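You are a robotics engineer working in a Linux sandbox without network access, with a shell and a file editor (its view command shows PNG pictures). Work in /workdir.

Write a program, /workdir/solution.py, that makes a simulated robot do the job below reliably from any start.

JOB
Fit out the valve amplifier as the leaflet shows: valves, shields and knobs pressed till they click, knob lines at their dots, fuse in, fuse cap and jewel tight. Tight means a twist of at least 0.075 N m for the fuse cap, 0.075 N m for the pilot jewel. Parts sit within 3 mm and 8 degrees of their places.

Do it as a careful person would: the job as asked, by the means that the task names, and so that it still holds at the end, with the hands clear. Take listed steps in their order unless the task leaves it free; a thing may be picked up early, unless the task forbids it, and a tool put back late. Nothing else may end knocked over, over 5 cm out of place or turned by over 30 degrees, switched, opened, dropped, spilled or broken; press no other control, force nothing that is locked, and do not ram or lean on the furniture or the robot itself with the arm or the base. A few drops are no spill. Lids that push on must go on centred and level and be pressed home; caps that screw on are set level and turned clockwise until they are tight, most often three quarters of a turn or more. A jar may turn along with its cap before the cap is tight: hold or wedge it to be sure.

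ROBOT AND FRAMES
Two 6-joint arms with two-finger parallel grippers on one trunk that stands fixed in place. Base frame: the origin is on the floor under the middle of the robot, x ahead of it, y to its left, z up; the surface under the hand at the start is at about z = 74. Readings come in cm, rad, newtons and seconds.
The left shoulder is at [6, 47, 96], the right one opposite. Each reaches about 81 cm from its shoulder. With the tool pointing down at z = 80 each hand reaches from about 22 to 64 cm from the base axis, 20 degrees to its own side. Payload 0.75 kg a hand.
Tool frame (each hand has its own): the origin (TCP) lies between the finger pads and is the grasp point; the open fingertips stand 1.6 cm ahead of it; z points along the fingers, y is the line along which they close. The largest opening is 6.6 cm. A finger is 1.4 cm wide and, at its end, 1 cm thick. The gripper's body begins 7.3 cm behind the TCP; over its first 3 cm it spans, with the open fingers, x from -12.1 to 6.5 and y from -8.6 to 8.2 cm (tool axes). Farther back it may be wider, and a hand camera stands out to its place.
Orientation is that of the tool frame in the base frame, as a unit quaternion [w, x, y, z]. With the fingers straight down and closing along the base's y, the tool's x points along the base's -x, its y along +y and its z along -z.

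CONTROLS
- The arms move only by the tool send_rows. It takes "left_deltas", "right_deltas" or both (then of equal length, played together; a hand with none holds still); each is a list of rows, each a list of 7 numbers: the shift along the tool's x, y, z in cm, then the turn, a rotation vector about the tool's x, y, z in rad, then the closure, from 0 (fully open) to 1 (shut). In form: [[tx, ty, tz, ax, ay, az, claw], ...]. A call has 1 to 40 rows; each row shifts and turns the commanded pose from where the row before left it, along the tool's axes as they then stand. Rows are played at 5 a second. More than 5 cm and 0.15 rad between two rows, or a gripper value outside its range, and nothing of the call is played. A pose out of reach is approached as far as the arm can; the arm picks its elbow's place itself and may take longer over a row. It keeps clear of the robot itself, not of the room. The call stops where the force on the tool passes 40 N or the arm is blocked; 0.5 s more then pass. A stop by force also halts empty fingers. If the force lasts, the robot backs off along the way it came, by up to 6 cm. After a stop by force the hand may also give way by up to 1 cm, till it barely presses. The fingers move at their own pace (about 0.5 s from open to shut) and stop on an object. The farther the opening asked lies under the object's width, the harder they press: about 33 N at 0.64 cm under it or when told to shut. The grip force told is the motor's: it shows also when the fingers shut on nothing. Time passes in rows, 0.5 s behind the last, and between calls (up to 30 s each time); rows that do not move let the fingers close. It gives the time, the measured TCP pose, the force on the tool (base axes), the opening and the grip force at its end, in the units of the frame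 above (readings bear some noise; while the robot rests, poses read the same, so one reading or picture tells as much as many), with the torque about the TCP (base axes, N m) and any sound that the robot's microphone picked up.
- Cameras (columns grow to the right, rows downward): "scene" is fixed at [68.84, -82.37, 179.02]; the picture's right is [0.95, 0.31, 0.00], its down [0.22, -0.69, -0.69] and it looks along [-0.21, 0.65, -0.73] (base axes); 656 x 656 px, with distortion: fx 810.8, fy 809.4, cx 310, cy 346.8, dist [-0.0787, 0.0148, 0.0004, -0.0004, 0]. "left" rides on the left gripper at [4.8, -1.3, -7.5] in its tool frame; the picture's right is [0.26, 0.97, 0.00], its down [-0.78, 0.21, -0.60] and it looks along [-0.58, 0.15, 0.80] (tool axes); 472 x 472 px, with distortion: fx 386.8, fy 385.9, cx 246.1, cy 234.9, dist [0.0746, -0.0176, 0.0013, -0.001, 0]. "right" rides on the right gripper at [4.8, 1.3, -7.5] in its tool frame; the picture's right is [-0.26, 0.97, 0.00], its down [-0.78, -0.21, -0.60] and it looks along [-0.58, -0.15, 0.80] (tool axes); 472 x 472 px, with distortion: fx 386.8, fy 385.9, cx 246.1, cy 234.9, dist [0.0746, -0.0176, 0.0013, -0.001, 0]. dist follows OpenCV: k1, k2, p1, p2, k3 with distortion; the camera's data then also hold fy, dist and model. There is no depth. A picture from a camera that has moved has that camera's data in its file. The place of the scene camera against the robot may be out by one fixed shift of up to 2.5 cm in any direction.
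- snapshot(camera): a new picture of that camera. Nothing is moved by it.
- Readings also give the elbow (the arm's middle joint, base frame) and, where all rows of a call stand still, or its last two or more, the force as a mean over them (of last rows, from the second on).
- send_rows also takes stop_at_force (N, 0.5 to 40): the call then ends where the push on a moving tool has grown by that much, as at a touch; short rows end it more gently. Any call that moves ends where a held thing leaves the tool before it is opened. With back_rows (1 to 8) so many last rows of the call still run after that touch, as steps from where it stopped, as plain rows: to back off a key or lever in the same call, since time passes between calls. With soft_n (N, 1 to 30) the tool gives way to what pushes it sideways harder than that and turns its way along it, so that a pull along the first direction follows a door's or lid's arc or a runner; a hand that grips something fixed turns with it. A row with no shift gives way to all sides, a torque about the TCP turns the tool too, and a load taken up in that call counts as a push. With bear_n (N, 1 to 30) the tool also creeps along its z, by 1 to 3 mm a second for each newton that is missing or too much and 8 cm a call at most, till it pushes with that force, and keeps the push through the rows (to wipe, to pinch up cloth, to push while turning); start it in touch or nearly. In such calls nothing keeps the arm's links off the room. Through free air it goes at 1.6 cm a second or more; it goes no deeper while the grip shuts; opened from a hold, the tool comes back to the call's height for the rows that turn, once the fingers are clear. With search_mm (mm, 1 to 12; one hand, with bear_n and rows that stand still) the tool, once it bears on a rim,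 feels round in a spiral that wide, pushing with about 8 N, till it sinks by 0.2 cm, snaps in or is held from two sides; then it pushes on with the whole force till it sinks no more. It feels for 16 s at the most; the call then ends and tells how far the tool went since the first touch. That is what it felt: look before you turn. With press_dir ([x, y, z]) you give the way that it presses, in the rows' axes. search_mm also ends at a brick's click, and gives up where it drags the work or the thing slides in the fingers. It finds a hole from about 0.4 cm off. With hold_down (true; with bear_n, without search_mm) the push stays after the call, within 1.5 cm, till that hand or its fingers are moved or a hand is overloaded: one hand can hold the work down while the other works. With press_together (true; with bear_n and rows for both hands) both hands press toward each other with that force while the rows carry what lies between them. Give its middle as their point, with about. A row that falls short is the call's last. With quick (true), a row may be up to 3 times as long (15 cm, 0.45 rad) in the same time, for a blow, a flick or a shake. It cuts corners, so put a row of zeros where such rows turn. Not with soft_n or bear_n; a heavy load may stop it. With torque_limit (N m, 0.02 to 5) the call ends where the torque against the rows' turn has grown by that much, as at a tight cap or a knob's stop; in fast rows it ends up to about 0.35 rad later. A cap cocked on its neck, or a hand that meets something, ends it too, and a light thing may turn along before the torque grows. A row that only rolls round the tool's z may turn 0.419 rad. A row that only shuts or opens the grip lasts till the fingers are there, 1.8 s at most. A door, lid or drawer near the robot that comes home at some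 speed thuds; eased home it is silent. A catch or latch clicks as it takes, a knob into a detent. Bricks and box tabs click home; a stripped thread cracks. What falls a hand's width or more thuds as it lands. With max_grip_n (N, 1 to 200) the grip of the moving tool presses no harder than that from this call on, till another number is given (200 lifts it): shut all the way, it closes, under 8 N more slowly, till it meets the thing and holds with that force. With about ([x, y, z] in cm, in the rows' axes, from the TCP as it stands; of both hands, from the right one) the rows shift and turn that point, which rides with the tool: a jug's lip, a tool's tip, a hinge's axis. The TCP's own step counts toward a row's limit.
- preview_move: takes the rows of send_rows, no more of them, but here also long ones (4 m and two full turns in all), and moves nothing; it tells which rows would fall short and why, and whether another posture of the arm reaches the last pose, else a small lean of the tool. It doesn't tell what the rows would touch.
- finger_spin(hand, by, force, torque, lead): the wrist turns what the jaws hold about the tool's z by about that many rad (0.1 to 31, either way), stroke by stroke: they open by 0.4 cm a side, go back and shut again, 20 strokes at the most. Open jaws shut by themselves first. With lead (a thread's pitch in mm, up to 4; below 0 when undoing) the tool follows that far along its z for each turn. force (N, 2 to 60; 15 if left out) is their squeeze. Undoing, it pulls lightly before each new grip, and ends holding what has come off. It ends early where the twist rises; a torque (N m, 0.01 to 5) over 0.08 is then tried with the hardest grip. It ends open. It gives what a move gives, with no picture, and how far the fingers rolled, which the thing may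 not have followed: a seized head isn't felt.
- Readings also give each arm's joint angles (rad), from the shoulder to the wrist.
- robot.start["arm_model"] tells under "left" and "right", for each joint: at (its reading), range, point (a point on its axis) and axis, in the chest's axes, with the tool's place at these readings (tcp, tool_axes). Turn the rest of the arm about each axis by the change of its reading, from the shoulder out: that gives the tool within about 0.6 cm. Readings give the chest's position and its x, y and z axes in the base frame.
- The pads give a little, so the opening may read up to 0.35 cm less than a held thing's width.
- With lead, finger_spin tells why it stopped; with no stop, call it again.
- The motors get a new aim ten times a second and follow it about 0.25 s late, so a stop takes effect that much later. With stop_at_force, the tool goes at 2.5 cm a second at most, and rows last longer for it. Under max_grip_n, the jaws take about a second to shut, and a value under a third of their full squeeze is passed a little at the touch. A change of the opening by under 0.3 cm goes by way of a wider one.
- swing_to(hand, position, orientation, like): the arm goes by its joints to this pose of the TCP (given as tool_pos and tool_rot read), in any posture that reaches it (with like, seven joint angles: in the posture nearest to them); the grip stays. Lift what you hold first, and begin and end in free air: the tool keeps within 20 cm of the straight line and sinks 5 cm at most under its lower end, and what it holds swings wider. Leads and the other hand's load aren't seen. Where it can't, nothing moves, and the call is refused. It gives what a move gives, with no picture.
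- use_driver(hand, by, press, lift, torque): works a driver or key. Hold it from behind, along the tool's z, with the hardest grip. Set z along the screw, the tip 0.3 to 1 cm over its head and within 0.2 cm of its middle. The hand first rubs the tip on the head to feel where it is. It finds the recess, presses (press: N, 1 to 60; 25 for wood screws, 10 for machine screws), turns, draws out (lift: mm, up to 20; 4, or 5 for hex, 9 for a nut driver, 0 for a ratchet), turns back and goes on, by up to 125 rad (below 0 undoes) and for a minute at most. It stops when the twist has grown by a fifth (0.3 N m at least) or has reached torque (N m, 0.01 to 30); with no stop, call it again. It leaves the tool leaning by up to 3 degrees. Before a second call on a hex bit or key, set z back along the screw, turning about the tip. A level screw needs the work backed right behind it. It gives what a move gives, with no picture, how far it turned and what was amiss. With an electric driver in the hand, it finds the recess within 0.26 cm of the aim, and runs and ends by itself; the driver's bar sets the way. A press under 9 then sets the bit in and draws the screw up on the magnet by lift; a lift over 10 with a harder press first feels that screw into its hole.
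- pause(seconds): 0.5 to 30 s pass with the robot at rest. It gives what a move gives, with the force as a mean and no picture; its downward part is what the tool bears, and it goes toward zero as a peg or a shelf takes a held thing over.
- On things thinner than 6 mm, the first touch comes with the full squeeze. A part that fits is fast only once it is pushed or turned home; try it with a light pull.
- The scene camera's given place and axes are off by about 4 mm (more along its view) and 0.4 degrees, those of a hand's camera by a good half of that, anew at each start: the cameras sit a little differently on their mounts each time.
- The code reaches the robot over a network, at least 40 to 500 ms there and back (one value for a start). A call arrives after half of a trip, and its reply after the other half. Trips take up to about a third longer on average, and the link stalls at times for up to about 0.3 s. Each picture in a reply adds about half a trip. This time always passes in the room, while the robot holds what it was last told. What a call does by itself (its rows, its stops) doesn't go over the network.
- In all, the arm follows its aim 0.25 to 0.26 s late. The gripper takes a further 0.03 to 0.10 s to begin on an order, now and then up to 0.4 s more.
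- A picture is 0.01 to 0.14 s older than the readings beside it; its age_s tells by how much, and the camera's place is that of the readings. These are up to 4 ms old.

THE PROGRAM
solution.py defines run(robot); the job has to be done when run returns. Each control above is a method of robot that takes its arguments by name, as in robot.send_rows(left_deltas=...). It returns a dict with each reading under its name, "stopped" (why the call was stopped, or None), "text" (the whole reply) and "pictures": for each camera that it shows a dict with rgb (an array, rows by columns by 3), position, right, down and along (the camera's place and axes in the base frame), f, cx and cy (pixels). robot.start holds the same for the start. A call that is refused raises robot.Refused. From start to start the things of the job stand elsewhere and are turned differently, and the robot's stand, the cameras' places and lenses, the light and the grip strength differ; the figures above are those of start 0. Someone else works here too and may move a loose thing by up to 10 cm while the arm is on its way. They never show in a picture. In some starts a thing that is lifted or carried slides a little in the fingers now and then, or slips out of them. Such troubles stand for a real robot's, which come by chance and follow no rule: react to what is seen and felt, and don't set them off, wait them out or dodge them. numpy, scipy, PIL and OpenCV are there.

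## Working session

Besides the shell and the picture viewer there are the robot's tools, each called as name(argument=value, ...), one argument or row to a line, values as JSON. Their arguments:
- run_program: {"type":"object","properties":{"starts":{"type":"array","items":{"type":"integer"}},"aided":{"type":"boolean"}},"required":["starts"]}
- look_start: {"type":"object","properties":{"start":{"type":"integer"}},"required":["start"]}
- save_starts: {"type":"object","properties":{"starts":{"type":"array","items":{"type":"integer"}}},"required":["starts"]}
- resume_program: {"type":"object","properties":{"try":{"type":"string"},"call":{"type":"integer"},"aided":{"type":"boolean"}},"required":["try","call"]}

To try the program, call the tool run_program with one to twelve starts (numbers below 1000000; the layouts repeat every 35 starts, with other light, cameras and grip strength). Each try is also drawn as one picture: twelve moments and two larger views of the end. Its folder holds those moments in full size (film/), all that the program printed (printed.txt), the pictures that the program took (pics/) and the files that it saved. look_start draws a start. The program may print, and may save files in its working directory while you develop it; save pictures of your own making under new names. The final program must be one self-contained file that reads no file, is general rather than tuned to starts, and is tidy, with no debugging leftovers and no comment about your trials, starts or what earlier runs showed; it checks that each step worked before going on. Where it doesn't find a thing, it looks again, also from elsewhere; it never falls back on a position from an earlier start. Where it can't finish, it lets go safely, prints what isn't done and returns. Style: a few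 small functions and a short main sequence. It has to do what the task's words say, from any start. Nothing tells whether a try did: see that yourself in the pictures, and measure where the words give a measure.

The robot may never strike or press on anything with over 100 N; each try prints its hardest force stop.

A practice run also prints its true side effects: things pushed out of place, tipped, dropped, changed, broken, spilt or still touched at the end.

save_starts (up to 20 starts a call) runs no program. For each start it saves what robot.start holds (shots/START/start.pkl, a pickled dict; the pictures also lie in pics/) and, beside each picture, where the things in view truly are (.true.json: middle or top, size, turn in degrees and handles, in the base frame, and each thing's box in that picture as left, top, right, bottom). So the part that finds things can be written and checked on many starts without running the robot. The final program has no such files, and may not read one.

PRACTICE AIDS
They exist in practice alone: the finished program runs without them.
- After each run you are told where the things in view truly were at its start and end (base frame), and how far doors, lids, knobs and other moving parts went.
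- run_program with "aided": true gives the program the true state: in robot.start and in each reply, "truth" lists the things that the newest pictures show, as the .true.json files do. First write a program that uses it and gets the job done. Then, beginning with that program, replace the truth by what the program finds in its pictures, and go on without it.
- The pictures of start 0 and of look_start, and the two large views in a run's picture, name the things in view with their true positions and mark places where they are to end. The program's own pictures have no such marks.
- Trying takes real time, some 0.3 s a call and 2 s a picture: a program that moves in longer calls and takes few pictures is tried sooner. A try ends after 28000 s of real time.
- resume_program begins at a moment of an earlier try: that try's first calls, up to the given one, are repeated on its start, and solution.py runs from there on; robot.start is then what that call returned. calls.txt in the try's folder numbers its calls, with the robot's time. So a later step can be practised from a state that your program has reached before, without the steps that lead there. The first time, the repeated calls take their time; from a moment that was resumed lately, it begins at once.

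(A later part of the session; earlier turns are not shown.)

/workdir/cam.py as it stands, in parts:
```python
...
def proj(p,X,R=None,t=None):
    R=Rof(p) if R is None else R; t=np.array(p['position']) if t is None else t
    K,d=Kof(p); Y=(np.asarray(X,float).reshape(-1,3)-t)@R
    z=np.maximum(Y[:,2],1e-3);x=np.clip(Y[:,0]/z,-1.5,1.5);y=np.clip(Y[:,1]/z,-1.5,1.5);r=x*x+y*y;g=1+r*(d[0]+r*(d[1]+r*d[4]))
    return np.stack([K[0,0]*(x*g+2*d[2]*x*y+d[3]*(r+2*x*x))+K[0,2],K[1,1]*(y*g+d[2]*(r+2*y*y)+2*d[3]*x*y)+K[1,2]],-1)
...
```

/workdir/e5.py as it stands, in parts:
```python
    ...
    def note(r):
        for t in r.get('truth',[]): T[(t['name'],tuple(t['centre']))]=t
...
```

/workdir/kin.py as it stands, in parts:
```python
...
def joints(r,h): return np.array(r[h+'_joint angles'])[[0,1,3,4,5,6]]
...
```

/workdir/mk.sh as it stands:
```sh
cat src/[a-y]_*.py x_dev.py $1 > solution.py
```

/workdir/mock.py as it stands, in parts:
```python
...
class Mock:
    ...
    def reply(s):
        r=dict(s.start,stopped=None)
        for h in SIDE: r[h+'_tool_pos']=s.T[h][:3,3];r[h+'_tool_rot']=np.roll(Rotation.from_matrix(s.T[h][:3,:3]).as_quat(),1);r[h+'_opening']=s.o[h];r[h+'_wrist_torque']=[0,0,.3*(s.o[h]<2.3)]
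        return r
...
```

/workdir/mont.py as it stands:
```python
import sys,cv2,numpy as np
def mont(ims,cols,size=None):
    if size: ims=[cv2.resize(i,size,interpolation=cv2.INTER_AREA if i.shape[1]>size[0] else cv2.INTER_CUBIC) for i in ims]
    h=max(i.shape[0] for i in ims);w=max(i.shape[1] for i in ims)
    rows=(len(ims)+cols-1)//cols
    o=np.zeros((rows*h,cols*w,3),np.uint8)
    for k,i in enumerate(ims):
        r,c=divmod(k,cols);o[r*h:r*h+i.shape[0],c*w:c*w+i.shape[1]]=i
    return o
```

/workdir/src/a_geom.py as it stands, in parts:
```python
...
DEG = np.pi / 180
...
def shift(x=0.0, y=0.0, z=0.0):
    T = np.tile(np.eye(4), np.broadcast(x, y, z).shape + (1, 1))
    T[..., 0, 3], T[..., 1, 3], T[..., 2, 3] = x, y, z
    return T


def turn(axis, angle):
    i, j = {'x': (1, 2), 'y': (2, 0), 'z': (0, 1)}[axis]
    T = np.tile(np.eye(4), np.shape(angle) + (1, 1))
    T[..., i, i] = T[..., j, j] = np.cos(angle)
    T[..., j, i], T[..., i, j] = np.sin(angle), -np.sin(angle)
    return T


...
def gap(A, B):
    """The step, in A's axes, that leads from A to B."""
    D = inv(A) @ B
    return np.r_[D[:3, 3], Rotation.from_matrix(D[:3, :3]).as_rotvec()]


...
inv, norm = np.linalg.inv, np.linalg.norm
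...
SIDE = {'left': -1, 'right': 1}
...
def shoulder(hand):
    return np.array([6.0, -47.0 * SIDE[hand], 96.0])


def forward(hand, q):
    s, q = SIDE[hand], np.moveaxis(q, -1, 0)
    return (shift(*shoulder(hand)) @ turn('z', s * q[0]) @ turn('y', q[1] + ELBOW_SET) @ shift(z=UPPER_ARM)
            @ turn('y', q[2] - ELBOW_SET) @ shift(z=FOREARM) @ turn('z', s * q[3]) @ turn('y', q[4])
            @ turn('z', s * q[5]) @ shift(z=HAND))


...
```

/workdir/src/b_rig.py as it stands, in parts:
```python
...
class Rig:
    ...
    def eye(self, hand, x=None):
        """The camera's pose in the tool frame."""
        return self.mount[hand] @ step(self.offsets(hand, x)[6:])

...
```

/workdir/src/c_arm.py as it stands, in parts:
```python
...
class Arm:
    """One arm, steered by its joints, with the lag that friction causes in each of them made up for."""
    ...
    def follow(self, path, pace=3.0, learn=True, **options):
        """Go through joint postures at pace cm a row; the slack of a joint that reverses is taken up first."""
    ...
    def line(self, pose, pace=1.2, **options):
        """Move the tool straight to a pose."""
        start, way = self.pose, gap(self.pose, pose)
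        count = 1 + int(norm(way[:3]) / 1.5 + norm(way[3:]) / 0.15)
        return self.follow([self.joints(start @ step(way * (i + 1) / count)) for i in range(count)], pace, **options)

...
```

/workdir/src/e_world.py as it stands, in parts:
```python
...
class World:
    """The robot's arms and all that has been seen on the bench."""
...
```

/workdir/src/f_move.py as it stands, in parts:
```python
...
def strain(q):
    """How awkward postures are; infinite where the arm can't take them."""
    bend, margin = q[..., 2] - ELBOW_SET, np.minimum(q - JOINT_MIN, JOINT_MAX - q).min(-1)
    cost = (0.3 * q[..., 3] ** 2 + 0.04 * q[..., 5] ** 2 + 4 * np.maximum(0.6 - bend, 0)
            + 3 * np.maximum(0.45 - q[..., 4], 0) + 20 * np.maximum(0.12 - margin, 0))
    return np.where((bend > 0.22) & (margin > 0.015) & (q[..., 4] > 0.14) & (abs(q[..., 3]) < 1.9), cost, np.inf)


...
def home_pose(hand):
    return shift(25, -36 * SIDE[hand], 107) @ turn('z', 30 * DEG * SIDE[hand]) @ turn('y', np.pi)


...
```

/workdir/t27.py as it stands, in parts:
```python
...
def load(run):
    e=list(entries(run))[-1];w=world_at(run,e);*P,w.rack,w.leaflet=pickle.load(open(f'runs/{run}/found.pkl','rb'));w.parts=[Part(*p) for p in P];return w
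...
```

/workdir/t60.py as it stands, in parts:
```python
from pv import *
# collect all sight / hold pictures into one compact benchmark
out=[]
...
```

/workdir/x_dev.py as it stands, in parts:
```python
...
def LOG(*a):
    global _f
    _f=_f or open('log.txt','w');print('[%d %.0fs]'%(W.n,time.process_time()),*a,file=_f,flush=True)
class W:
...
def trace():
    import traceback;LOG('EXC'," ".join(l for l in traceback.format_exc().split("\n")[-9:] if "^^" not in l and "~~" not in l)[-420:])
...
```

```bash
cd /workdir; cat >> x_dev.py <<'E'
SV=[]
_send=Arm.send
def send(self,aims,rest=1,**o):
    import sys
    q0,a0=self.q,self.aim;r=_send(self,aims,rest,**o);f=sys._getframe(1)
    SV.append(dict(n=W.n,h=self.hand,q0=q0,a0=a0,aims=np.array(aims),q=self.q,ok=r,rest=rest,by=[f.f_code.co_name,f.f_back.f_code.co_name,f.f_back.f_back.f_code.co_name],part=self.part and self.part.kind,F=self.reply[self.hand+'_contact_force'],T=self.reply[self.hand+'_wrist_torque'],goal=f.f_locals.get('q'),t=self.reply['time']))
    return r
Arm.send=send
def dump(): pickle.dump(list(W.T.values()),open('truth.pkl','wb'));pickle.dump(SV,open('sv.pkl','wb'))
E
cat > e19.py <<'E'
def run(robot):
    robot=W(robot);W.world=world=World(robot);rng=np.random.default_rng(1)
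    try:
        for hand in ('left','right'):
            arm=world.arms[hand];s=SIDE[hand]
            for k in range(9):
                while 1:
                    r,b,sl=rng.uniform(42,68),rng.uniform(25,55)*DEG,rng.uniform(0,50)*DEG
                    T=shift(*shoulder(hand)[:2],0)@turn('z',s*b)@shift(r,0,rng.uniform(90,92))@turn('z',rng.uniform(-.6,.6))@turn('y',np.pi-sl)
                    if all(strain(arm.joints(P))<3 for P in (T,T@shift(z=-4.5),shift(z=6)@T)): break
                arm.follow([arm.joints(shift(z=6)@T@shift(z=-4.5))],4.0);arm.line(T@shift(z=-4.5),1.5);arm.line(T@shift(z=-1.5))
                out=[]
                for i in range(4): arm.line(T);out.append('%.1f'%(10*norm(gap(arm.pose,T)[:3])))
                arm.send([],5);out.append('%.1f'%(10*norm(gap(arm.pose,T)[:3])))
                arm.line(shift(z=2)@T,.6);out.append('| %.1f'%(10*norm(gap(arm.pose,shift(z=2)@T)[:3])))
                for i in range(4): P=shift(*rng.normal(size=2)*.2,1+i%2*.5)@T;arm.line(P,.6);out.append('%.1f'%(10*norm(gap(arm.pose,P)[:3])))
                LOG(hand,arm.q.round(1),*out)
            arm.follow([arm.joints(home_pose(hand))],4.0)
    except Exception: trace()
    finally: dump()
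E
sh mk.sh e19.py
```

```text
(no output)
```

run_program(
  starts=[5,7,29],
  aided=true,
)

```text
start 5: the program ran to its end; ended at 359 s after 236 calls; force stops 0; side effects: none; picture: runs/037_start5/film.png
truly, at the start (base frame, cm): amplifier chassis middle [61.0, -13.7, 79.7], turned -47.0 degrees; glass fuse middle [43.1, 7.5, 76.0], turned -45.0 degrees; rectifier valve middle [65.6, 19.3, 75.6], turned -41.0 degrees; power valve middle [53.5, 27.7, 77.9], turned 51.0 degrees; power valve middle [53.3, 17.7, 78.4], turned -45.0 degrees; preamp valve middle [42.6, 14.8, 77.6], turned -45.0 degrees; valve shield middle [42.3, 23.9, 77.1], turned 122.0 degrees; preamp valve middle [46.5, 10.9, 77.6], turned -45.0 degrees; valve shield middle [49.9, 14.3, 78.7], turned -45.0 degrees; preamp valve middle [50.5, 6.9, 77.6], turned -45.0 degrees; valve shield middle [53.9, 10.3, 78.7], turned -45.0 degrees; pointer knob middle [32.4, 4.7, 76.4], turned -45.0 degrees; pointer knob middle [32.9, -4.2, 74.8], turned 168.0 degrees; pointer knob middle [38.9, -7.3, 74.8], turned 176.0 degrees; pointer knob middle [35.8, 8.1, 76.4], turned -45.0 degrees; pointer knob middle [39.7, 4.1, 76.4], turned -45.0 degrees
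truly, at the end (base frame, cm): amplifier chassis middle [61.0, -13.7, 79.7], turned -47.0 degrees; glass fuse middle [43.1, 7.5, 76.0], turned -45.0 degrees; rectifier valve middle [65.6, 19.3, 75.6], turned -41.0 degrees; power valve middle [53.5, 27.7, 77.9], turned 51.0 degrees; power valve middle [53.3, 17.7, 78.4], turned -45.0 degrees; preamp valve middle [42.6, 14.8, 77.6], turned -45.0 degrees; valve shield middle [42.3, 23.9, 77.1], turned 122.0 degrees; preamp valve middle [46.5, 10.9, 77.6], turned -45.0 degrees; valve shield middle [49.9, 14.3, 78.7], turned -45.0 degrees; preamp valve middle [50.5, 6.9, 77.6], turned -45.0 degrees; valve shield middle [53.9, 10.3, 78.7], turned -45.0 degrees; pointer knob middle [32.4, 4.7, 76.4], turned -45.0 degrees; pointer knob middle [32.9, -4.2, 74.8], turned 168.0 degrees; pointer knob middle [38.9, -7.3, 74.8], turned 176.0 degrees; pointer knob middle [35.8, 8.1, 76.4], turned -45.0 degrees; pointer knob middle [39.7, 4.1, 76.4], turned -45.0 degrees

start 7: the program ran to its end; ended at 399 s after 236 calls; force stops 0; side effects: none; picture: runs/037_start7/film.png
truly, at the start (base frame, cm): amplifier chassis middle [58.9, -20.7, 79.7], turned -44.0 degrees; glass fuse middle [46.7, 4.0, 76.0], turned -45.0 degrees; rectifier valve middle [70.1, 14.3, 75.5], turned 119.0 degrees; power valve middle [48.4, 25.3, 77.9], turned 79.0 degrees; power valve middle [56.9, 14.1, 78.4], turned -45.0 degrees; preamp valve middle [40.0, 20.4, 76.7], turned 155.0 degrees; valve shield middle [49.5, 14.7, 78.7], turned -45.0 degrees; preamp valve middle [50.1, 7.4, 77.6], turned -45.0 degrees; valve shield middle [53.5, 10.7, 78.7], turned -45.0 degrees; preamp valve middle [54.0, 3.4, 77.6],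 turned -45.0 degrees; valve shield middle [57.4, 6.8, 78.7], turned -45.0 degrees; pointer knob middle [32.7, 6.7, 74.8], turned -84.0 degrees; pointer knob middle [34.4, -3.8, 74.8], turned 28.0 degrees; pointer knob middle [37.2, -7.6, 74.8], turned 148.0 degrees; pointer knob middle [34.7, 13.8, 74.8], turned 39.0 degrees; pointer knob middle [43.3, 0.6, 76.4], turned -45.0 degrees
truly, at the end (base frame, cm): amplifier chassis middle [58.9, -20.7, 79.7], turned -44.0 degrees; glass fuse middle [46.7, 4.0, 76.0], turned -45.0 degrees; rectifier valve middle [70.1, 14.3, 75.5], turned 119.0 degrees; power valve middle [48.4, 25.3, 77.9], turned 79.0 degrees; power valve middle [56.9, 14.1, 78.4], turned -45.0 degrees; preamp valve middle [40.0, 20.4, 76.7], turned 155.0 degrees; valve shield middle [49.5, 14.7, 78.7], turned -45.0 degrees; preamp valve middle [50.1, 7.4, 77.6], turned -45.0 degrees; valve shield middle [53.5, 10.7, 78.7], turned -45.0 degrees; preamp valve middle [54.0, 3.4, 77.6], turned -45.0 degrees; valve shield middle [57.4, 6.8, 78.7], turned -45.0 degrees; pointer knob middle [32.7, 6.7, 74.8], turned -84.0 degrees; pointer knob middle [34.4, -3.8, 74.8], turned 28.0 degrees; pointer knob middle [37.2, -7.6, 74.8], turned 148.0 degrees; pointer knob middle [34.7, 13.8, 74.8], turned 39.0 degrees; pointer knob middle [43.3, 0.6, 76.4], turned -45.0 degrees

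start 29: the program ran to its end; ended at 403 s after 236 calls; force stops 0; side effects: none; picture: runs/037_start29/film.png
truly, at the start (base frame, cm): amplifier chassis middle [61.5, -12.8, 79.7], turned -44.0 degrees; glass fuse middle [46.7, 11.0, 76.0], turned -45.0 degrees; rectifier valve middle [66.0, 14.0, 78.6], turned -121.0 degrees; power valve middle [54.2, 31.7, 77.9], turned -172.0 degrees; power valve middle [61.1, 29.7, 75.6], turned -46.0 degrees; preamp valve middle [39.7, 27.2, 76.7], turned -136.0 degrees; valve shield middle [49.5, 21.8, 78.7], turned -45.0 degrees; preamp valve middle [50.1, 14.4, 77.6], turned -45.0 degrees; valve shield middle [53.5, 17.8, 78.7], turned -45.0 degrees; preamp valve middle [54.0, 10.5, 77.6], turned -45.0 degrees; valve shield middle [57.4, 13.9, 78.7], turned -45.0 degrees; pointer knob middle [33.4, 12.8, 74.8], turned -128.0 degrees; pointer knob middle [33.7, 2.0, 74.8], turned -125.0 degrees; pointer knob middle [40.9, -3.8, 74.8], turned -96.0 degrees; pointer knob middle [32.2, 17.0, 74.8], turned -129.0 degrees; pointer knob middle [43.3, 7.6, 76.4], turned -45.0 degrees
truly, at the end (base frame, cm): amplifier chassis middle [61.5, -12.8, 79.7], turned -44.0 degrees; glass fuse middle [46.7, 11.0, 76.0], turned -45.0 degrees; rectifier valve middle [66.0, 14.0, 78.6], turned -121.0 degrees; power valve middle [54.2, 31.7, 77.9], turned -172.0 degrees; power valve middle [61.1, 29.7, 75.6], turned -46.0 degrees; preamp valve middle [39.7, 27.2, 76.7], turned -136.0 degrees; valve shield middle [49.5, 21.8, 78.7], turned -45.0 degrees; preamp valve middle [50.1, 14.4, 77.6], turned -45.0 degrees; valve shield middle [53.5, 17.8, 78.7], turned -45.0 degrees; preamp valve middle [54.0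, 10.5, 77.6], turned -45.0 degrees; valve shield middle [57.4, 13.9, 78.7], turned -45.0 degrees; pointer knob middle [33.4, 12.8, 74.8], turned -128.0 degrees; pointer knob middle [33.7, 2.0, 74.8], turned -125.0 degrees; pointer knob middle [40.9, -3.8, 74.8], turned -96.0 degrees; pointer knob middle [32.2, 17.0, 74.8], turned -129.0 degrees; pointer knob middle [43.3, 7.6, 76.4], turned -45.0 degrees
```

```bash
cd /workdir; cat runs/037_start5/log.txt | cut -d' ' -f3-; cat > t65.py <<'E'
from ld import *
import matplotlib;matplotlib.use('Agg');import matplotlib.pyplot as P
E
python -c "import matplotlib" ; cat > t65.py <<'E'
from ld import *
for s in (5,29):
  S=pickle.load(open(f'runs/037_start{s}/sv.pkl','rb'))
  for e in S[13*3+1-3:13*3+24] if s==5 else S[13*12+1:13*13+1]:
    g=e['goal'] if e['goal'] is not None else e['q'];a=e['aims'][-1] if len(e['aims']) else e['a0']
    f=lambda v:' '.join('%5.1f'%x for x in v*1e3)
    print(e['n'],'want',f(g-e['q0']),'| got',f(e['q']-e['q0']),'| lag',f(a-e['q']))
  print()
E
python t65.py
```

```text
left [ 0.9  0.7  1.   0.   1.4 -0.2] 1.6 2.8 6.3 2.9 4.1 | 2.7 4.1 1.8 0.4 0.3
left [ 0.6  0.7  1.   0.1  1.1 -0.1] 0.9 3.4 2.3 6.3 5.4 | 1.4 4.7 2.4 4.1 4.5
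left [0.6 0.7 1.  0.  1.3 0. ] 1.9 2.1 1.6 1.1 0.5 | 4.2 1.7 3.3 1.2 3.7
left [ 0.6  0.   2.2  1.   0.3 -1.2] 1.6 2.1 1.6 2.0 1.9 | 1.9 2.0 2.4 1.0 1.0
left [ 0.9  0.4  1.6 -0.1  1.1  0.5] 1.2 1.7 1.0 1.3 1.2 | 3.0 2.2 1.8 1.0 0.5
left [ 0.7  0.3  1.7 -0.5  0.7  1. ] 1.0 1.4 0.5 1.0 1.2 | 2.6 2.3 2.0 1.2 1.7
left [ 1.   0.7  1.1 -0.3  0.8  0.5] 2.3 4.8 1.1 1.1 0.9 | 7.4 1.0 3.4 2.2 1.0
left [ 0.6  0.4  1.4  0.   1.3 -0.1] 1.6 2.1 0.9 1.2 1.6 | 1.9 2.2 0.7 2.0 1.1
left [ 0.7  0.8  0.9 -0.3  1.1  0.8] 0.4 1.7 1.3 0.9 1.0 | 9.4 2.7 3.6 1.2 0.9
right [ 0.7  0.4  1.5  0.2  0.9 -0.6] 1.5 1.2 1.2 0.6 0.8 | 1.4 1.2 0.8 0.8 2.2
right [ 0.6  0.2  2.   1.2  0.4 -1.5] 1.3 2.1 1.4 1.8 1.6 | 1.7 1.8 0.5 1.1 0.4
right [ 0.6  0.1  2.1  0.7  0.4 -1. ] 1.5 0.5 0.5 0.5 0.6 | 2.0 1.7 1.0 1.9 1.3
right [ 0.8  0.3  1.7  0.1  0.9 -0.2] 1.2 1.8 0.6 1.9 3.1 | 2.8 0.7 0.8 1.4 2.7
right [ 0.8  0.4  1.5 -0.   0.9 -0. ] 3.2 1.5 0.8 1.2 0.6 | 1.4 2.3 2.1 2.1 2.0
right [ 0.4  0.1  2.3  1.5  0.5 -1.9] 1.1 0.4 0.5 1.6 1.3 | 1.3 1.8 0.8 0.9 0.5
right [ 0.5  0.6  1.2 -0.   1.2  0.2] 0.8 1.6 1.4 1.4 1.3 | 7.0 1.3 1.0 4.9 1.5
right [ 0.9  0.1  2.   0.   0.6 -0.1] 1.3 1.0 1.0 1.5 3.0 | 1.3 1.4 0.7 1.0 1.7
right [ 0.6  0.4  1.6 -0.5  0.7  0.9] 0.9 2.4 0.4 1.2 1.0 | 7.4 3.4 2.1 0.8 0.9
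38 want   0.8  14.2  -0.5  -4.5 -10.9  -2.0 | got  -0.4   7.1  15.7   1.8 -25.4  -5.2 | lag   3.2  16.5  -3.2 -13.9   8.1   1.9
39 want  10.8   7.9 -34.3  -7.6  31.8  13.0 | got   9.6  10.2 -27.5  -3.4  30.6   6.4 | lag   3.2  11.3 -12.2 -12.0   1.2   8.3
40 want  16.6 -865.1 1165.6 585.2 -779.6 -876.1 | got  17.7 -889.0 1169.6 593.7 -775.4 -885.3 | lag   1.7 -15.0   3.9  -7.5  -7.9   8.1
41 want  -1.0 127.7 112.9 270.1 -171.2 -304.4 | got  -4.3 123.6 114.4 304.9 -167.7 -338.9 | lag   4.9  16.3   4.0 -33.8  -9.7  33.5
42 want  33.1 107.1 -34.3  90.4 -64.8 -80.5 | got  32.1 109.9 -29.9 124.8 -70.2 -114.9 | lag   3.1  11.8 -14.0 -33.4  -3.0  33.4
43 want  14.6  48.8 -24.7  37.0 -19.9 -31.7 | got  13.1  45.9 -22.8  61.7 -18.1 -52.4 | lag   4.2  15.8 -14.0 -23.7  -6.9  19.7
44 want   1.5   2.8  -1.9 -24.7  -1.8  20.7 | got   6.1   2.5  -2.0  -8.2  -8.1   5.6 | lag  -1.0  15.0 -13.2 -26.8   0.1  20.8
45 want  -4.6   0.3   0.1 -16.5   6.3  15.1 | got  -4.0   3.4  -2.1   3.4   3.7  -3.0 | lag  -1.7  11.9 -11.0 -31.9   3.2  27.0
46 want  -0.6  -3.1   2.2 -20.0   2.6  18.1 | got  -2.9  -6.1   3.0   2.6   4.5  -6.0 | lag   0.6 -21.5   3.8 -34.5   0.3  33.0
47 want  -2.5  -0.2   0.3   0.9   4.2  -1.7 | got  -2.5  -0.2   0.3   0.9   4.2  -1.7 | lag   3.1 -21.3   3.5 -35.4  -3.9  34.6
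48 want   4.8 -41.7 -27.2 -192.1  33.8 204.3 | got   1.5 -39.1 -30.2 -171.6  34.5 184.2 | lag   4.1 -25.3 -10.3 -32.4   0.3  29.0
49 want   7.5  15.4  21.8  58.9 -25.3 -61.5 | got   5.4  20.4  16.5  75.9 -22.8 -78.9 | lag   2.9   9.9   9.3 -16.0  -6.2  16.4
50 want  -2.7 -11.8  -7.0 -57.9  11.6  57.6 | got  -5.9 -17.7  -6.4 -49.8  18.4  46.7 | lag   1.7 -18.5 -12.1 -20.6  -6.2  21.0
51 want   2.6  12.4  12.1  36.5 -17.6 -36.7 | got   1.6  11.0  16.2  70.1 -17.2 -70.5 | lag   3.1  13.2   3.2 -32.5  -5.6  32.8
52 want  -3.0  -2.5 -20.2 -76.7  13.8  77.0 | got  -2.4  -2.1 -17.3 -55.2   3.7  55.0 | lag  -0.6 -21.3 -14.7 -34.3   6.7  32.6
53 want 252.4 216.6 -772.0 -1030.6 977.3 1718.5 | got 253.0 215.0 -773.8 -1041.4 974.9 1728.5 | lag   1.4  14.3 -11.7  -2.1   5.1   0.9
54 want  -0.7  41.8 146.8   5.5 -182.1   5.7 | got  -0.8  41.5 147.8   8.3 -189.1   8.3 | lag   1.6  14.0   3.8  -1.9   1.6   2.3
55 want  -4.9  46.3  32.7  -5.5 -72.7  -0.5 | got  -3.6  45.1  33.5  -7.3 -80.5   3.0 | lag  -1.6  15.1   3.4  -4.6   4.4  -1.2
56 want  -3.8  26.7  12.2   0.3 -30.8  -2.4 | got  -5.0  28.1   8.5   1.9 -30.8  -2.8 | lag   0.1  13.2   7.4  -6.1  -2.5  -0.6
57 want   1.2  -1.4   3.7  -1.5   0.0   0.4 | got   0.9   0.1   7.4  -4.1  -4.8   3.3 | lag   1.9 -22.5   2.2  -2.8   2.3  -3.4
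58 want   0.3  -1.4  -3.7   2.6   4.8  -2.9 | got   2.4  -0.3  -4.7   0.2   2.1  -0.3 | lag  -0.2 -22.2 -11.5   3.4   6.8  -3.6
59 want  -2.2  -1.1   1.0   2.4   2.7  -2.6 | got   0.2  -1.0   1.0   3.1   0.4   1.1 | lag  -2.7 -21.2   3.6   0.2   8.1  -4.6
60 want   0.6  -0.4   0.5  -1.9   1.2   1.5 | got   0.6  -0.4   0.5  -1.9   1.2   1.5 | lag  -3.4 -20.9   3.1   2.1   6.9  -6.1
61 want  -3.0 -24.4 -33.5   4.0  58.4 -10.8 | got  -0.0 -17.5 -35.2   3.5  59.7  -4.0 | lag  -3.4 -27.9 -10.2   1.4   4.5  -7.8
62 want  -6.1   8.7  12.9  -0.3 -28.2  -7.6 | got  -5.8  11.1   8.1   4.8 -30.9 -12.3 | lag  -0.7  11.4   8.5  -3.7   0.1  -0.3
63 want   8.2 -15.5   7.5  -6.0  13.7  12.8 | got  10.9 -11.7   7.6 -11.1  14.6  21.3 | lag  -1.0 -29.0   6.5   1.3   4.0  -5.1

158 want 262.1  33.1 -530.5 -682.0 697.7 860.6 | got 265.2  30.0 -525.4 -691.7 686.1 867.9 | lag   3.1  19.7 -15.1  -2.9   8.4   3.3
159 want  -3.1  46.6 140.4  18.1 -177.1 -23.1 | got  -2.7  44.7 147.3  23.7 -190.5 -31.6 | lag   0.1  20.4  -1.0  -4.5   2.0   7.5
160 want   4.0  64.2   3.8  -2.8 -59.9   6.6 | got   6.5  64.2   3.6 -10.3 -63.0   8.4 | lag   1.9  19.8   2.1   0.7  -2.6   4.4
161 want  -0.4  33.2   2.0   9.1 -31.8  -2.9 | got   1.1  35.2   0.3  14.0 -32.1  -6.1 | lag   0.5  17.7   3.5  -3.9  -3.6   2.2
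162 want  -1.4  -2.0   1.7  -4.9   0.3   3.2 | got  -0.8  -0.8   1.3  -9.9  -0.8  12.0 | lag  -0.3 -18.6   2.2   1.7  -2.6  -3.7
163 want  -0.6  -1.2   0.4   5.0   1.0  -8.8 | got   0.5  -0.3  -0.1   4.8   1.8  -9.5 | lag  -0.8 -18.3   2.7   1.2   3.0  -0.3
164 want  -1.1  -0.9   0.5   0.2  -0.8   0.7 | got  -0.1  -1.4   2.4   1.6  -3.7   0.6 | lag  -0.7 -16.9   0.8  -0.2  -0.8   2.7
165 want  -0.3  -0.6   0.5   0.1   0.1  -0.4 | got  -0.3  -0.6   0.5   0.1   0.1  -0.4 | lag  -0.4 -16.3   0.2  -0.4  -0.9   3.1
166 want  -0.7 -24.1 -36.9  -5.7  62.4   6.7 | got  -0.1 -22.2 -37.5  -5.6  62.3   5.2 | lag  -0.9 -19.3 -12.4  -2.1   3.9   4.1
167 want  -4.5  12.8  14.6   3.5 -28.2  -6.4 | got  -3.7  11.3  15.3   8.3 -29.3 -12.8 | lag  -0.6  20.0   1.1  -3.7  -1.6   5.4
168 want   6.2  -8.7  -3.5  -8.7  13.5  16.4 | got   5.3  -6.5  -9.6  -5.8  18.2  12.4 | lag   3.8 -20.7  -6.5  -4.9  -0.8   7.5
169 want  -2.6  11.3   4.0  -0.6 -15.7  -1.5 | got  -1.0  12.7   1.8  -3.4 -14.9  -4.7 | lag  -1.9  18.1   3.5  -0.9  -3.0   2.2
170 want  -7.7  -4.4 -11.2   4.3  16.0  -2.5 | got  -4.1  -6.9  -8.7   5.5  16.4  -1.4 | lag  -3.8 -17.4 -11.5  -0.2   0.7  -2.1
Traceback (most recent call last):
  File "<string>", line 1, in <module>
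    import matplotlib
ModuleNotFoundError: No module named 'matplotlib'
```

```bash
cd /workdir; cat > e19.py <<'E'
def run(robot):
    robot=W(robot);W.world=world=World(robot);rng=np.random.default_rng(1)
    f=lambda v:' '.join('%5.1f'%x for x in v*1e3)
    try:
        hand='right';arm=world.arms[hand];s=1
        T=shift(*shoulder(hand)[:2],0)@turn('z',.8)@shift(60,0,92)@turn('y',np.pi-.45)
        arm.follow([arm.joints(shift(z=4)@T)],4.0);arm.line(T)
        def watch(tag,n=4):
            LOG(tag,'lag',f(arm.aim-arm.q),'t%.1f'%arm.reply['time'])
            for i in range(n):
                q=arm.q;arm.send([],1);LOG('     +',f(arm.q-q))
        watch('arrive',6)
        for j,d in [(0,.006),(0,-.012),(1,-.036),(1,.036),(4,.012),(2,.02)]:
            q=arm.q;arm.send([arm.aim+d*np.eye(6)[j]]);LOG('step',j,d,'got',f(arm.q-q));watch('',2)
        for j,sg in [(0,1),(0,-1),(4,-1),(2,-1)]:
            out=[]
            for i in range(10):
                q=arm.q;arm.send([arm.aim+sg*.0015*np.eye(6)[j]*(1+(j>0))]);out.append((arm.aim-arm.q)[j])
            LOG('creep',j,sg,f(np.array(out)))
        for j,sg in [(0,1),(0,-1),(0,1),(4,1),(4,-1),(4,1)]:
            q=arm.q;arm.send([arm.aim+sg*.001*np.eye(6)[j]*(1+(j>0))*i for i in range(1,16)]);LOG('ramp',j,sg,'got',f(arm.q-q));watch('',1)
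    except Exception: trace()
    finally: dump()
E
sh mk.sh e19.py
```

```text
(no output)
```

run_program(
  starts=[5],
  aided=true,
)

```text
start 5: the program ran to its end; ended at 92 s after 78 calls; force stops 0; side effects: none; picture: runs/038_start5/film.png
truly, at the start (base frame, cm): amplifier chassis middle [61.0, -13.7, 79.7], turned -47.0 degrees; glass fuse middle [43.1, 7.5, 76.0], turned -45.0 degrees; rectifier valve middle [65.6, 19.3, 75.6], turned -41.0 degrees; power valve middle [53.5, 27.7, 77.9], turned 51.0 degrees; power valve middle [53.3, 17.7, 78.4], turned -45.0 degrees; preamp valve middle [42.6, 14.8, 77.6], turned -45.0 degrees; valve shield middle [42.3, 23.9, 77.1], turned 122.0 degrees; preamp valve middle [46.5, 10.9, 77.6], turned -45.0 degrees; valve shield middle [49.9, 14.3, 78.7], turned -45.0 degrees; preamp valve middle [50.5, 6.9, 77.6], turned -45.0 degrees; valve shield middle [53.9, 10.3, 78.7], turned -45.0 degrees; pointer knob middle [32.4, 4.7, 76.4], turned -45.0 degrees; pointer knob middle [32.9, -4.2, 74.8], turned 168.0 degrees; pointer knob middle [38.9, -7.3, 74.8], turned 176.0 degrees; pointer knob middle [35.8, 8.1, 76.4], turned -45.0 degrees; pointer knob middle [39.7, 4.1, 76.4], turned -45.0 degrees
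truly, at the end (base frame, cm): amplifier chassis middle [61.0, -13.7, 79.7], turned -47.0 degrees; glass fuse middle [43.1, 7.5, 76.0], turned -45.0 degrees; rectifier valve middle [65.6, 19.3, 75.6], turned -41.0 degrees; power valve middle [53.5, 27.7, 77.9], turned 51.0 degrees; power valve middle [53.3, 17.7, 78.4], turned -45.0 degrees; preamp valve middle [42.6, 14.8, 77.6], turned -45.0 degrees; valve shield middle [42.3, 23.9, 77.1], turned 122.0 degrees; preamp valve middle [46.5, 10.9, 77.6], turned -45.0 degrees; valve shield middle [49.9, 14.3, 78.7], turned -45.0 degrees; preamp valve middle [50.5, 6.9, 77.6], turned -45.0 degrees; valve shield middle [53.9, 10.3, 78.7], turned -45.0 degrees; pointer knob middle [32.4, 4.7, 76.4], turned -45.0 degrees; pointer knob middle [32.9, -4.2, 74.8], turned 168.0 degrees; pointer knob middle [38.9, -7.3, 74.8], turned 176.0 degrees; pointer knob middle [35.8, 8.1, 76.4], turned -45.0 degrees; pointer knob middle [39.7, 4.1, 76.4], turned -45.0 degrees
```

```bash
cd /workdir; cat runs/038_start5/log.txt | cut -d' ' -f3-
```

```text
arrive lag  -1.8  13.7  -0.2   0.9   3.7   2.2 t4.8
     +  -0.1   0.1   1.2   0.1  -1.3  -0.2
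     +  -0.2   2.0  -3.6   1.1   3.5  -0.7
     +  -0.3  -0.2   1.7   0.1  -1.5  -0.3
     +  -0.5  -1.0   2.4  -0.5  -1.1   2.5
     +   0.3   1.5  -2.4  -1.5   3.4   1.0
     +   0.6   0.5   0.9  -0.3  -1.3   0.7
step 0 0.006 got   1.9   0.3   1.7   1.4   1.7  -0.6
 lag   2.5  10.5  -2.1   0.5   0.4  -0.1 t10.5
     +   0.1  -0.1   0.8  -0.1  -0.7   0.2
     +   0.1  -0.2   0.6  -0.1  -0.5   0.2
step 0 -0.012 got  -4.4   1.7   0.5  -5.3   0.3   0.8
 lag  -5.3   9.1  -4.0   6.0   1.3  -1.3 t13.1
     +  -0.6   1.5  -2.9   1.9   3.4  -3.4
     +  -0.1  -0.2   0.6   0.1  -0.5  -0.2
step 1 -0.036 got  -2.0  -1.1  -3.7   0.5  11.0   2.3
 lag  -2.6 -27.2   2.0   3.6 -12.6  -0.0 t15.6
     +  -0.1   0.3  -2.3   0.1   2.0  -0.2
     +  -0.3  -0.0  -2.0   0.2   2.0  -0.4
step 1 0.036 got  -1.7  -0.2   1.2   3.7 -11.1  -2.3
 lag  -0.5   8.7   5.1  -0.4  -5.6   2.8 t18.2
     +  -0.1   0.0   1.0   0.1  -1.0  -0.2
     +  -0.1  -0.1   0.8   0.1  -0.7  -0.2
step 4 0.012 got  -0.8   2.6  -1.8   4.5  17.9  -3.1
 lag   0.5   6.2   5.1  -5.0  -9.7   6.3 t20.8
     +   0.9  -0.3   1.2  -3.7  -1.9   2.6
     +   0.0   0.0   0.0   0.0   0.0   0.0
step 2 0.02 got  -0.1  -0.1  14.0   3.2  -1.9  -0.8
 lag  -0.2   6.6   9.9  -4.5  -5.8   4.5 t23.4
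     +   0.2   0.6   1.5  -1.7   0.8   1.8
     +   0.0  -0.2   1.4  -0.0  -1.2   0.0
creep 0 1   1.2   2.0   2.2   1.1   2.5   1.1   2.8   2.1   3.3   3.0
creep 0 -1   1.4  -0.2  -0.5  -1.6  -3.0  -3.9  -3.2  -3.4  -1.3  -2.6
creep 4 -1  -4.3  -5.7 -11.8  -8.6 -10.8  -1.2  -4.8  -8.0 -12.1 -13.6
creep 2 -1   2.5   1.2  -1.5  -5.7   0.3   1.4   2.1   4.9   4.3  -0.4
ramp 0 1 got  11.8   2.7  -5.2   0.2   2.8   7.1
 lag   3.5  -3.0   4.8  -2.5  -8.5  -1.9 t68.4
     +   0.7   0.2  -0.7  -0.4   0.5   0.9
ramp 0 -1 got -12.2  -1.6   2.8   5.6  -3.2 -12.9
 lag  -0.0  -1.5   2.7  -7.7  -5.8  10.2 t73.0
     +  -0.1   0.3  -0.5   0.1   0.2  -0.2
ramp 0 1 got  15.0   1.8  -3.0 -15.0   1.8  15.6
 lag   0.1  -3.6   6.2   7.2  -7.8  -5.2 t77.6
     +   0.1  -0.2   0.6  -0.1  -0.5   0.2
ramp 4 1 got  -0.3  -0.9   7.7   8.8  17.1  -9.3
 lag   0.3  -2.5  -2.2  -1.4   5.5   3.9 t82.2
     +  -0.2   1.3  -3.0   0.9   3.9   0.2
ramp 4 -1 got   0.3  -0.5  -1.0  -0.5 -20.9   0.1
 lag   0.1  -3.3   1.8  -1.8  -7.5   3.6 t86.8
     +   0.3  -1.1   2.4  -1.2  -3.2   0.9
ramp 4 1 got  -0.8   0.1   0.6   1.8  23.6  -1.1
 lag   0.6  -2.3  -1.2  -2.4   2.2   3.8 t91.4
     +   0.0   0.0   0.0   0.0   0.0   0.0
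```

```bash
cd /workdir; python - <<'E'
s=open('x_dev.py').read()
s=s.replace("t=self.reply['time']))","t=self.reply['time'],J=self.reply.get(self.hand+'_joint angles'),P=self.reply[self.hand+'_tool_pos'],R=self.reply[self.hand+'_tool_rot']))")
open('x_dev.py','w').write(s)
import pickle
st=pickle.load(open('runs/038_start5/start.pkl','rb'))
print({k:v for k,v in st.items() if k.startswith('right')},st['pictures']['right']['position'],st['pictures']['right']['right'])
E
cat > e19.py <<'E'
def run(robot):
    robot=W(robot);W.world=world=World(robot);rng=np.random.default_rng(1)
    f=lambda v:' '.join('%5.1f'%x for x in v*1e3)
    try:
        hand='right';arm=world.arms[hand];s=1
        J=lambda:np.delete(arm.reply['right_joint angles'],2)
        LOG('start',J(),arm.q,f(J()-arm.q));arm.send([],2);LOG('rest',f(arm.aim-J()));LOG(arm.reply['text'])
        T=shift(*shoulder(hand)[:2],0)@turn('z',.8)@shift(60,0,92)@turn('y',np.pi-.45)
        arm.follow([arm.joints(shift(z=4)@T)],4.0);arm.line(T)
        def watch(tag,n=4):
            LOG(tag,'lagJ',f(arm.aim-J()),'| J-q',f(J()-arm.q))
            for i in range(n):
                q=J();arm.send([],1);LOG('     +',f(J()-q),'| J-q',f(J()-arm.q))
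        watch('arrive',4)
        for j,sg in [(0,1),(0,-1),(0,1),(4,1),(4,-1),(2,1),(2,-1),(1,-1),(1,-1),(1,1),(1,1)]:
            q=J();arm.send([arm.aim+sg*.001*np.eye(6)[j]*(1+(j>0))*i for i in range(1,16)]);LOG('ramp',j,sg,'got',f(J()-q));watch('         ',0)
    except Exception: trace()
    finally: dump()
E
sh mk.sh e19.py
```

```text
{'right_tool_pos': [38.9, -15.27, 98.29], 'right_tool_rot': [-0.004, -0.001, 1.0, -0.005], 'right_contact_force': [0.3, 0.7, -0.5], 'right_wrist_torque': [0.01, 0.0, 0.0], 'right_opening': 6.6, 'right_grip_force': 0.1, 'right_joint angles': [0.768, 0.363, 0.0, 1.332, -0.002, 1.463, 0.764], 'right_elbow': [17.95, -35.63, 121.77]} [ 34.1  -13.99 105.77] [ 0.2548  0.9669 -0.0128]
```

run_program(
  starts=[5],
  aided=true,
)

```text
start 5: the program ran to its end; ended at 51 s after 18 calls; force stops 0; side effects: none; picture: runs/039_start5/film.png
truly, at the start (base frame, cm): amplifier chassis middle [61.0, -13.7, 79.7], turned -47.0 degrees; glass fuse middle [43.1, 7.5, 76.0], turned -45.0 degrees; rectifier valve middle [65.6, 19.3, 75.6], turned -41.0 degrees; power valve middle [53.5, 27.7, 77.9], turned 51.0 degrees; power valve middle [53.3, 17.7, 78.4], turned -45.0 degrees; preamp valve middle [42.6, 14.8, 77.6], turned -45.0 degrees; valve shield middle [42.3, 23.9, 77.1], turned 122.0 degrees; preamp valve middle [46.5, 10.9, 77.6], turned -45.0 degrees; valve shield middle [49.9, 14.3, 78.7], turned -45.0 degrees; preamp valve middle [50.5, 6.9, 77.6], turned -45.0 degrees; valve shield middle [53.9, 10.3, 78.7], turned -45.0 degrees; pointer knob middle [32.4, 4.7, 76.4], turned -45.0 degrees; pointer knob middle [32.9, -4.2, 74.8], turned 168.0 degrees; pointer knob middle [38.9, -7.3, 74.8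], turned 176.0 degrees; pointer knob middle [35.8, 8.1, 76.4], turned -45.0 degrees; pointer knob middle [39.7, 4.1, 76.4], turned -45.0 degrees
truly, at the end (base frame, cm): amplifier chassis middle [61.0, -13.7, 79.7], turned -47.0 degrees; glass fuse middle [43.1, 7.5, 76.0], turned -45.0 degrees; rectifier valve middle [65.6, 19.3, 75.6], turned -41.0 degrees; power valve middle [53.5, 27.7, 77.9], turned 51.0 degrees; power valve middle [53.3, 17.7, 78.4], turned -45.0 degrees; preamp valve middle [42.6, 14.8, 77.6], turned -45.0 degrees; valve shield middle [42.3, 23.9, 77.1], turned 122.0 degrees; preamp valve middle [46.5, 10.9, 77.6], turned -45.0 degrees; valve shield middle [49.9, 14.3, 78.7], turned -45.0 degrees; preamp valve middle [50.5, 6.9, 77.6], turned -45.0 degrees; valve shield middle [53.9, 10.3, 78.7], turned -45.0 degrees; pointer knob middle [32.4, 4.7, 76.4], turned -45.0 degrees; pointer knob middle [32.9, -4.2, 74.8], turned 168.0 degrees; pointer knob middle [38.9, -7.3, 74.8], turned 176.0 degrees; pointer knob middle [35.8, 8.1, 76.4], turned -45.0 degrees; pointer knob middle [39.7, 4.1, 76.4], turned -45.0 degrees
```

```bash
cd /workdir; cat runs/039_start5/log.txt | cut -d' ' -f3-
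```

```text
start [ 0.77  0.36  1.33 -0.    1.46  0.76] [ 0.77  0.36  1.33 -0.    1.46  0.77]  -0.0   1.3  -0.3  -0.3   2.8  -2.2
rest   0.0  -1.3   0.3   0.3  -5.8   2.2
time: 1.0
13.89, 102.36]
0.001, 1.0, 0.005]
-0.5, 0.1]
[0.94, -0.35, 0.37]
-0.03, 0.02]


[0.895, 0.234, 0.0, 1.386, 0.0, 1.536, 0.892]
37.13, 123.64]
-15.31, 98.3]
-0.001, 1.0, -0.006]
-5.2, -3.3]
[-5.05, -4.49, -2.91]
-0.18, 0.0]


[0.768, 0.363, 0.0, 1.332, -0.002, 1.466, 0.764]
-35.63, 121.77]
allow a turn about the tool's z of: [2.269, -3.665]
[-0.01, -0.01, 96.0]
[[1.0, 0.0, 0.0], [0.0, 1.0, 0.0], [0.0, 0.0, 1.0]]
arrive lagJ   2.9  10.3   7.1  -9.0  -3.5  13.0 | J-q   0.3   0.1  -0.6  -1.4   1.0  -0.1
     +   0.0   0.0   0.0   0.0   0.0   0.0 | J-q   0.3   0.3  -2.3  -1.4   2.5  -0.1
     +   2.0   0.0   3.0 -11.0  -4.0  14.0 | J-q   0.8  -1.1   0.9  -1.5  -1.1   0.1
     +   0.0   2.0   2.0   0.0   0.0   0.0 | J-q   1.5   2.2  -1.5  -1.9   2.0   1.0
     +   0.0   0.0   0.0   0.0   0.0   0.0 | J-q   1.0   1.0  -0.3  -0.3  -0.6  -0.3
ramp 0 1 got  14.0   4.0   0.0   0.0  14.0   0.0
          lagJ   1.9   4.3   2.1   2.0 -13.5  -1.0 | J-q   1.0   1.5  -0.8  -2.2   1.5   0.6
ramp 0 -1 got -11.0   0.0   0.0   4.0 -10.0  -4.0
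          lagJ  -2.1   4.3   2.1  -2.0  -3.5   3.0 | J-q  -0.4  -0.6   1.2   0.6  -0.2  -1.7
ramp 0 1 got  11.0   1.0   0.0   0.0   0.0   2.0
          lagJ   1.9   3.3   2.1  -2.0  -3.5   1.0 | J-q   0.6   1.0  -2.8   1.3   4.1  -0.8
ramp 4 1 got   2.0   0.0   3.0  -4.0  22.0   4.0
          lagJ  -0.1   3.3  -0.9   2.0   4.5  -3.0 | J-q   0.3   0.1  -0.3   0.3   0.0  -0.9
ramp 4 -1 got   1.0   0.0  -3.0  -3.0 -21.0   1.0
          lagJ  -1.1   3.3   2.1   5.0  -4.5  -4.0 | J-q  -0.0  -1.4  -0.0   1.7   0.4  -1.0
ramp 2 1 got   0.0   2.0  28.0   0.0  -5.0   2.0
          lagJ  -1.1   1.3   4.1   5.0   0.5  -6.0 | J-q  -0.3  -0.6   0.9   0.7  -0.4  -1.4
ramp 2 -1 got   0.0   0.0 -19.0   5.0   7.0  -2.0
          lagJ  -1.1   1.3  -6.9   0.0  -6.5  -4.0 | J-q   0.4   0.0   0.2  -1.0   1.1  -0.5
ramp 1 -1 got   0.0   0.0 -13.0  -3.0   4.0   2.0
          lagJ  -1.1 -28.7   6.1   3.0 -10.5  -6.0 | J-q   0.3   1.6  -3.5  -1.9   2.8  -0.5
ramp 1 -1 got   0.0 -24.0  -1.0  -2.0   0.0   0.0
          lagJ  -1.1 -34.7   7.1   5.0 -10.5  -6.0 | J-q  -0.4   0.6  -1.2  -1.3   2.3   0.1
ramp 1 1 got   0.0   0.0   3.0   3.0  -6.0   0.0
          lagJ  -1.1  -4.7   4.1   2.0  -4.5  -6.0 | J-q  -0.5   1.1  -0.6   0.0  -0.8  -1.2
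ramp 1 1 got   0.0  15.0   2.0  -3.0  -3.0   0.0
          lagJ  -1.1  10.3   2.1   5.0  -1.5  -6.0 | J-q  -0.8   0.4  -0.4   1.3   0.6  -3.3
```

```bash
cd /workdir; cat > e19.py <<'E'
def run(robot):
    robot=W(robot);W.world=world=World(robot);rng=np.random.default_rng(1)
    f=lambda v:' '.join('%3.0f'%x for x in v*1e3)
    try:
        hand='right';arm=world.arms[hand];s=1
        J=lambda:np.delete(arm.reply['right_joint angles'],2)
        T=shift(*shoulder(hand)[:2],0)@turn('z',.8)@shift(60,0,92)@turn('y',np.pi-.45)
        arm.follow([arm.joints(shift(z=4)@T)],4.0);arm.line(T)
        def series(tag,n,act):
            A=[]
            for i in range(n): act(i);A.append(np.r_[arm.aim-J(),(forward(hand,arm.aim)-forward(hand,arm.q))[:3,3]/100])
            LOG(tag)
            for a in np.array(A).T: LOG('   ',f(a))
        series('rest1',20,lambda i:arm.send([],1))
        series('pause',12,lambda i:arm.note(robot.pause(seconds=1)))
        series('tiny roll',20,lambda i:arm.send([arm.aim+np.eye(6)[5]*.0005*(-1)**i],1))
        series('ramp waist',20,lambda i:arm.send([arm.aim+np.eye(6)[0]*.001*(-1)**i*k for k in range(1,9)],1))
    except Exception: trace()
    finally: dump()
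E
sh mk.sh e19.py
```

```text
(no output)
```

run_program(
  starts=[5],
  aided=true,
)

```text
start 5: the program ran to its end; ended at 107 s after 74 calls; force stops 0; side effects: none; picture: runs/040_start5/film.png
truly, at the start (base frame, cm): amplifier chassis middle [61.0, -13.7, 79.7], turned -47.0 degrees; glass fuse middle [43.1, 7.5, 76.0], turned -45.0 degrees; rectifier valve middle [65.6, 19.3, 75.6], turned -41.0 degrees; power valve middle [53.5, 27.7, 77.9], turned 51.0 degrees; power valve middle [53.3, 17.7, 78.4], turned -45.0 degrees; preamp valve middle [42.6, 14.8, 77.6], turned -45.0 degrees; valve shield middle [42.3, 23.9, 77.1], turned 122.0 degrees; preamp valve middle [46.5, 10.9, 77.6], turned -45.0 degrees; valve shield middle [49.9, 14.3, 78.7], turned -45.0 degrees; preamp valve middle [50.5, 6.9, 77.6], turned -45.0 degrees; valve shield middle [53.9, 10.3, 78.7], turned -45.0 degrees; pointer knob middle [32.4, 4.7, 76.4], turned -45.0 degrees; pointer knob middle [32.9, -4.2, 74.8], turned 168.0 degrees; pointer knob middle [38.9, -7.3, 74.8], turned 176.0 degrees; pointer knob middle [35.8, 8.1, 76.4], turned -45.0 degrees; pointer knob middle [39.7, 4.1, 76.4], turned -45.0 degrees
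truly, at the end (base frame, cm): amplifier chassis middle [61.0, -13.7, 79.7], turned -47.0 degrees; glass fuse middle [43.1, 7.5, 76.0], turned -45.0 degrees; rectifier valve middle [65.6, 19.3, 75.6], turned -41.0 degrees; power valve middle [53.5, 27.7, 77.9], turned 51.0 degrees; power valve middle [53.3, 17.7, 78.4], turned -45.0 degrees; preamp valve middle [42.6, 14.8, 77.6], turned -45.0 degrees; valve shield middle [42.3, 23.9, 77.1], turned 122.0 degrees; preamp valve middle [46.5, 10.9, 77.6], turned -45.0 degrees; valve shield middle [49.9, 14.3, 78.7], turned -45.0 degrees; preamp valve middle [50.5, 6.9, 77.6], turned -45.0 degrees; valve shield middle [53.9, 10.3, 78.7], turned -45.0 degrees; pointer knob middle [32.4, 4.7, 76.4], turned -45.0 degrees; pointer knob middle [32.9, -4.2, 74.8], turned 168.0 degrees; pointer knob middle [38.9, -7.3, 74.8], turned 176.0 degrees; pointer knob middle [35.8, 8.1, 76.4], turned -45.0 degrees; pointer knob middle [39.7, 4.1, 76.4], turned -45.0 degrees
```

```bash
cd /workdir; cat runs/040_start5/log.txt | cut -d' ' -f3-
```

```text
rest1
     -2  -2  -2  -2  -2   0   0   0   0   0   0   0   0   0   0   0   0   0   0   0
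     12  12  10  10  10  10  10  10  10   9   9   9   9   9   9   9   9   7   7   7
      2   0   0   0   0  -1  -1  -1  -1  -1  -1  -3  -3  -3  -3  -3  -3  -3  -3  -3
     -2  -2  -2  -2  -2  -0  -0  -0  -0  -0  -0  -0  -0  -0  -0  -0  -0  -0  -0  -0
      1   1   1   1   1   1   1   1   3   3   3   3   3   3   3   3   3   3   3   3
      3   3   3   3   3   3   3   3   3   3   3   3   3   3   3   3   3   3   3   3
     -0  -0  -0  -0  -0  -0  -0  -0   0   0   0   0   0   0  -0  -0  -0  -0  -0  -0
     -1  -2  -1  -1  -1  -1  -1  -1  -1  -1  -1  -0  -0  -0  -0  -0  -0  -0  -0  -0
     -8  -8  -8  -7  -7  -7  -6  -6  -6  -6  -5  -5  -5  -5  -5  -4  -4  -4  -4  -4
pause
      0   0   0   0   0   0   0   0   0   0   0   0
      7   7   7   5   5   5   5   5   5   5   3   3
     -3  -3  -5  -5  -5  -5  -5  -5  -5  -5  -7  -7
     -0  -0  -0  -0  -0  -0  -0  -0  -0  -0  -0  -0
      3   3   3   3   3   3   3   3   3   3   3   3
      3   3   3   3   3   3   3   3   3   3   3   3
     -0  -0  -0  -0  -0  -0   0   0   0   0   0   0
      0  -0  -0   0   0   0   0   0   0   0   0   0
     -3  -3  -3  -3  -2  -2  -2  -2  -1  -1  -1  -1
tiny roll
      0   0   0   0   0   0   0   0   0   0   0   0   0   0   0   0   0   0   0   0
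      3   3   3   3   3   3   3   3   2   2   2   2   2   2   2   2   2   2   2   2
     -7  -7  -5  -5  -5  -5  -5  -5  -5  -3  -3  -3  -3  -3  -3  -3  -3  -3  -3  -3
     -0  -0  -0  -0  -0  -0  -0  -0  -0  -0  -0  -0  -0  -0  -0  -0  -0  -0  -0  -0
      3   3   3   3   3   3   3   3   3   3   3   3   3   3   3   3   3   3   1   1
      4   3   4   3   4   3   4   3   4   3   4   3   4   3   4   3   4   3   4   3
      0   0   0   0   0   0   0   0   0   0   0   0   0   0   0   0   0   0   0   0
      0   0   0   0   0   0   0  -0  -0  -0  -0  -0  -0  -0  -0  -0  -0  -0  -0  -0
     -1  -1  -1  -1  -1  -1  -1  -1  -1  -1  -1  -1  -1  -1  -1  -1  -0  -0  -0  -0
ramp waist
      1  -3   1  -3  -1  -3   1  -3   1  -3   1  -3   1  -3   1  -3   1  -3   3  -3
      0   0   0   0   0   0  -2  -2  -2  -2  -2  -2  -2  -2  -4  -4  -4  -4  -4  -4
     -1  -1   0   0   2   2   2   2   2   2   2   2   2   2   2   2   2   2   4   4
      3   3   3   2   3   3   3   3   3   2   3   3   3   3   3   3   3   2   3   3
     -4  -4  -6  -6  -6  -6  -6  -6  -6  -6  -6  -6  -6  -7  -7  -6  -6  -6  -6  -6
     -4   0  -5   2  -5   0  -4   0  -5   2  -4   0  -4   0  -4   0  -4   2  -4   0
     -0   2  -0   2  -0   2  -1   2  -1   1  -1   2  -0   2  -1   1  -1   1  -1   2
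      2  -0   1  -1   1  -1   1  -1   1  -1   2  -1   1  -1   1  -1   1  -1   1  -1
      0  -0  -0  -0   0  -0   0  -0   0   1   1   1   1   1   1   1   1   1   1   1
```

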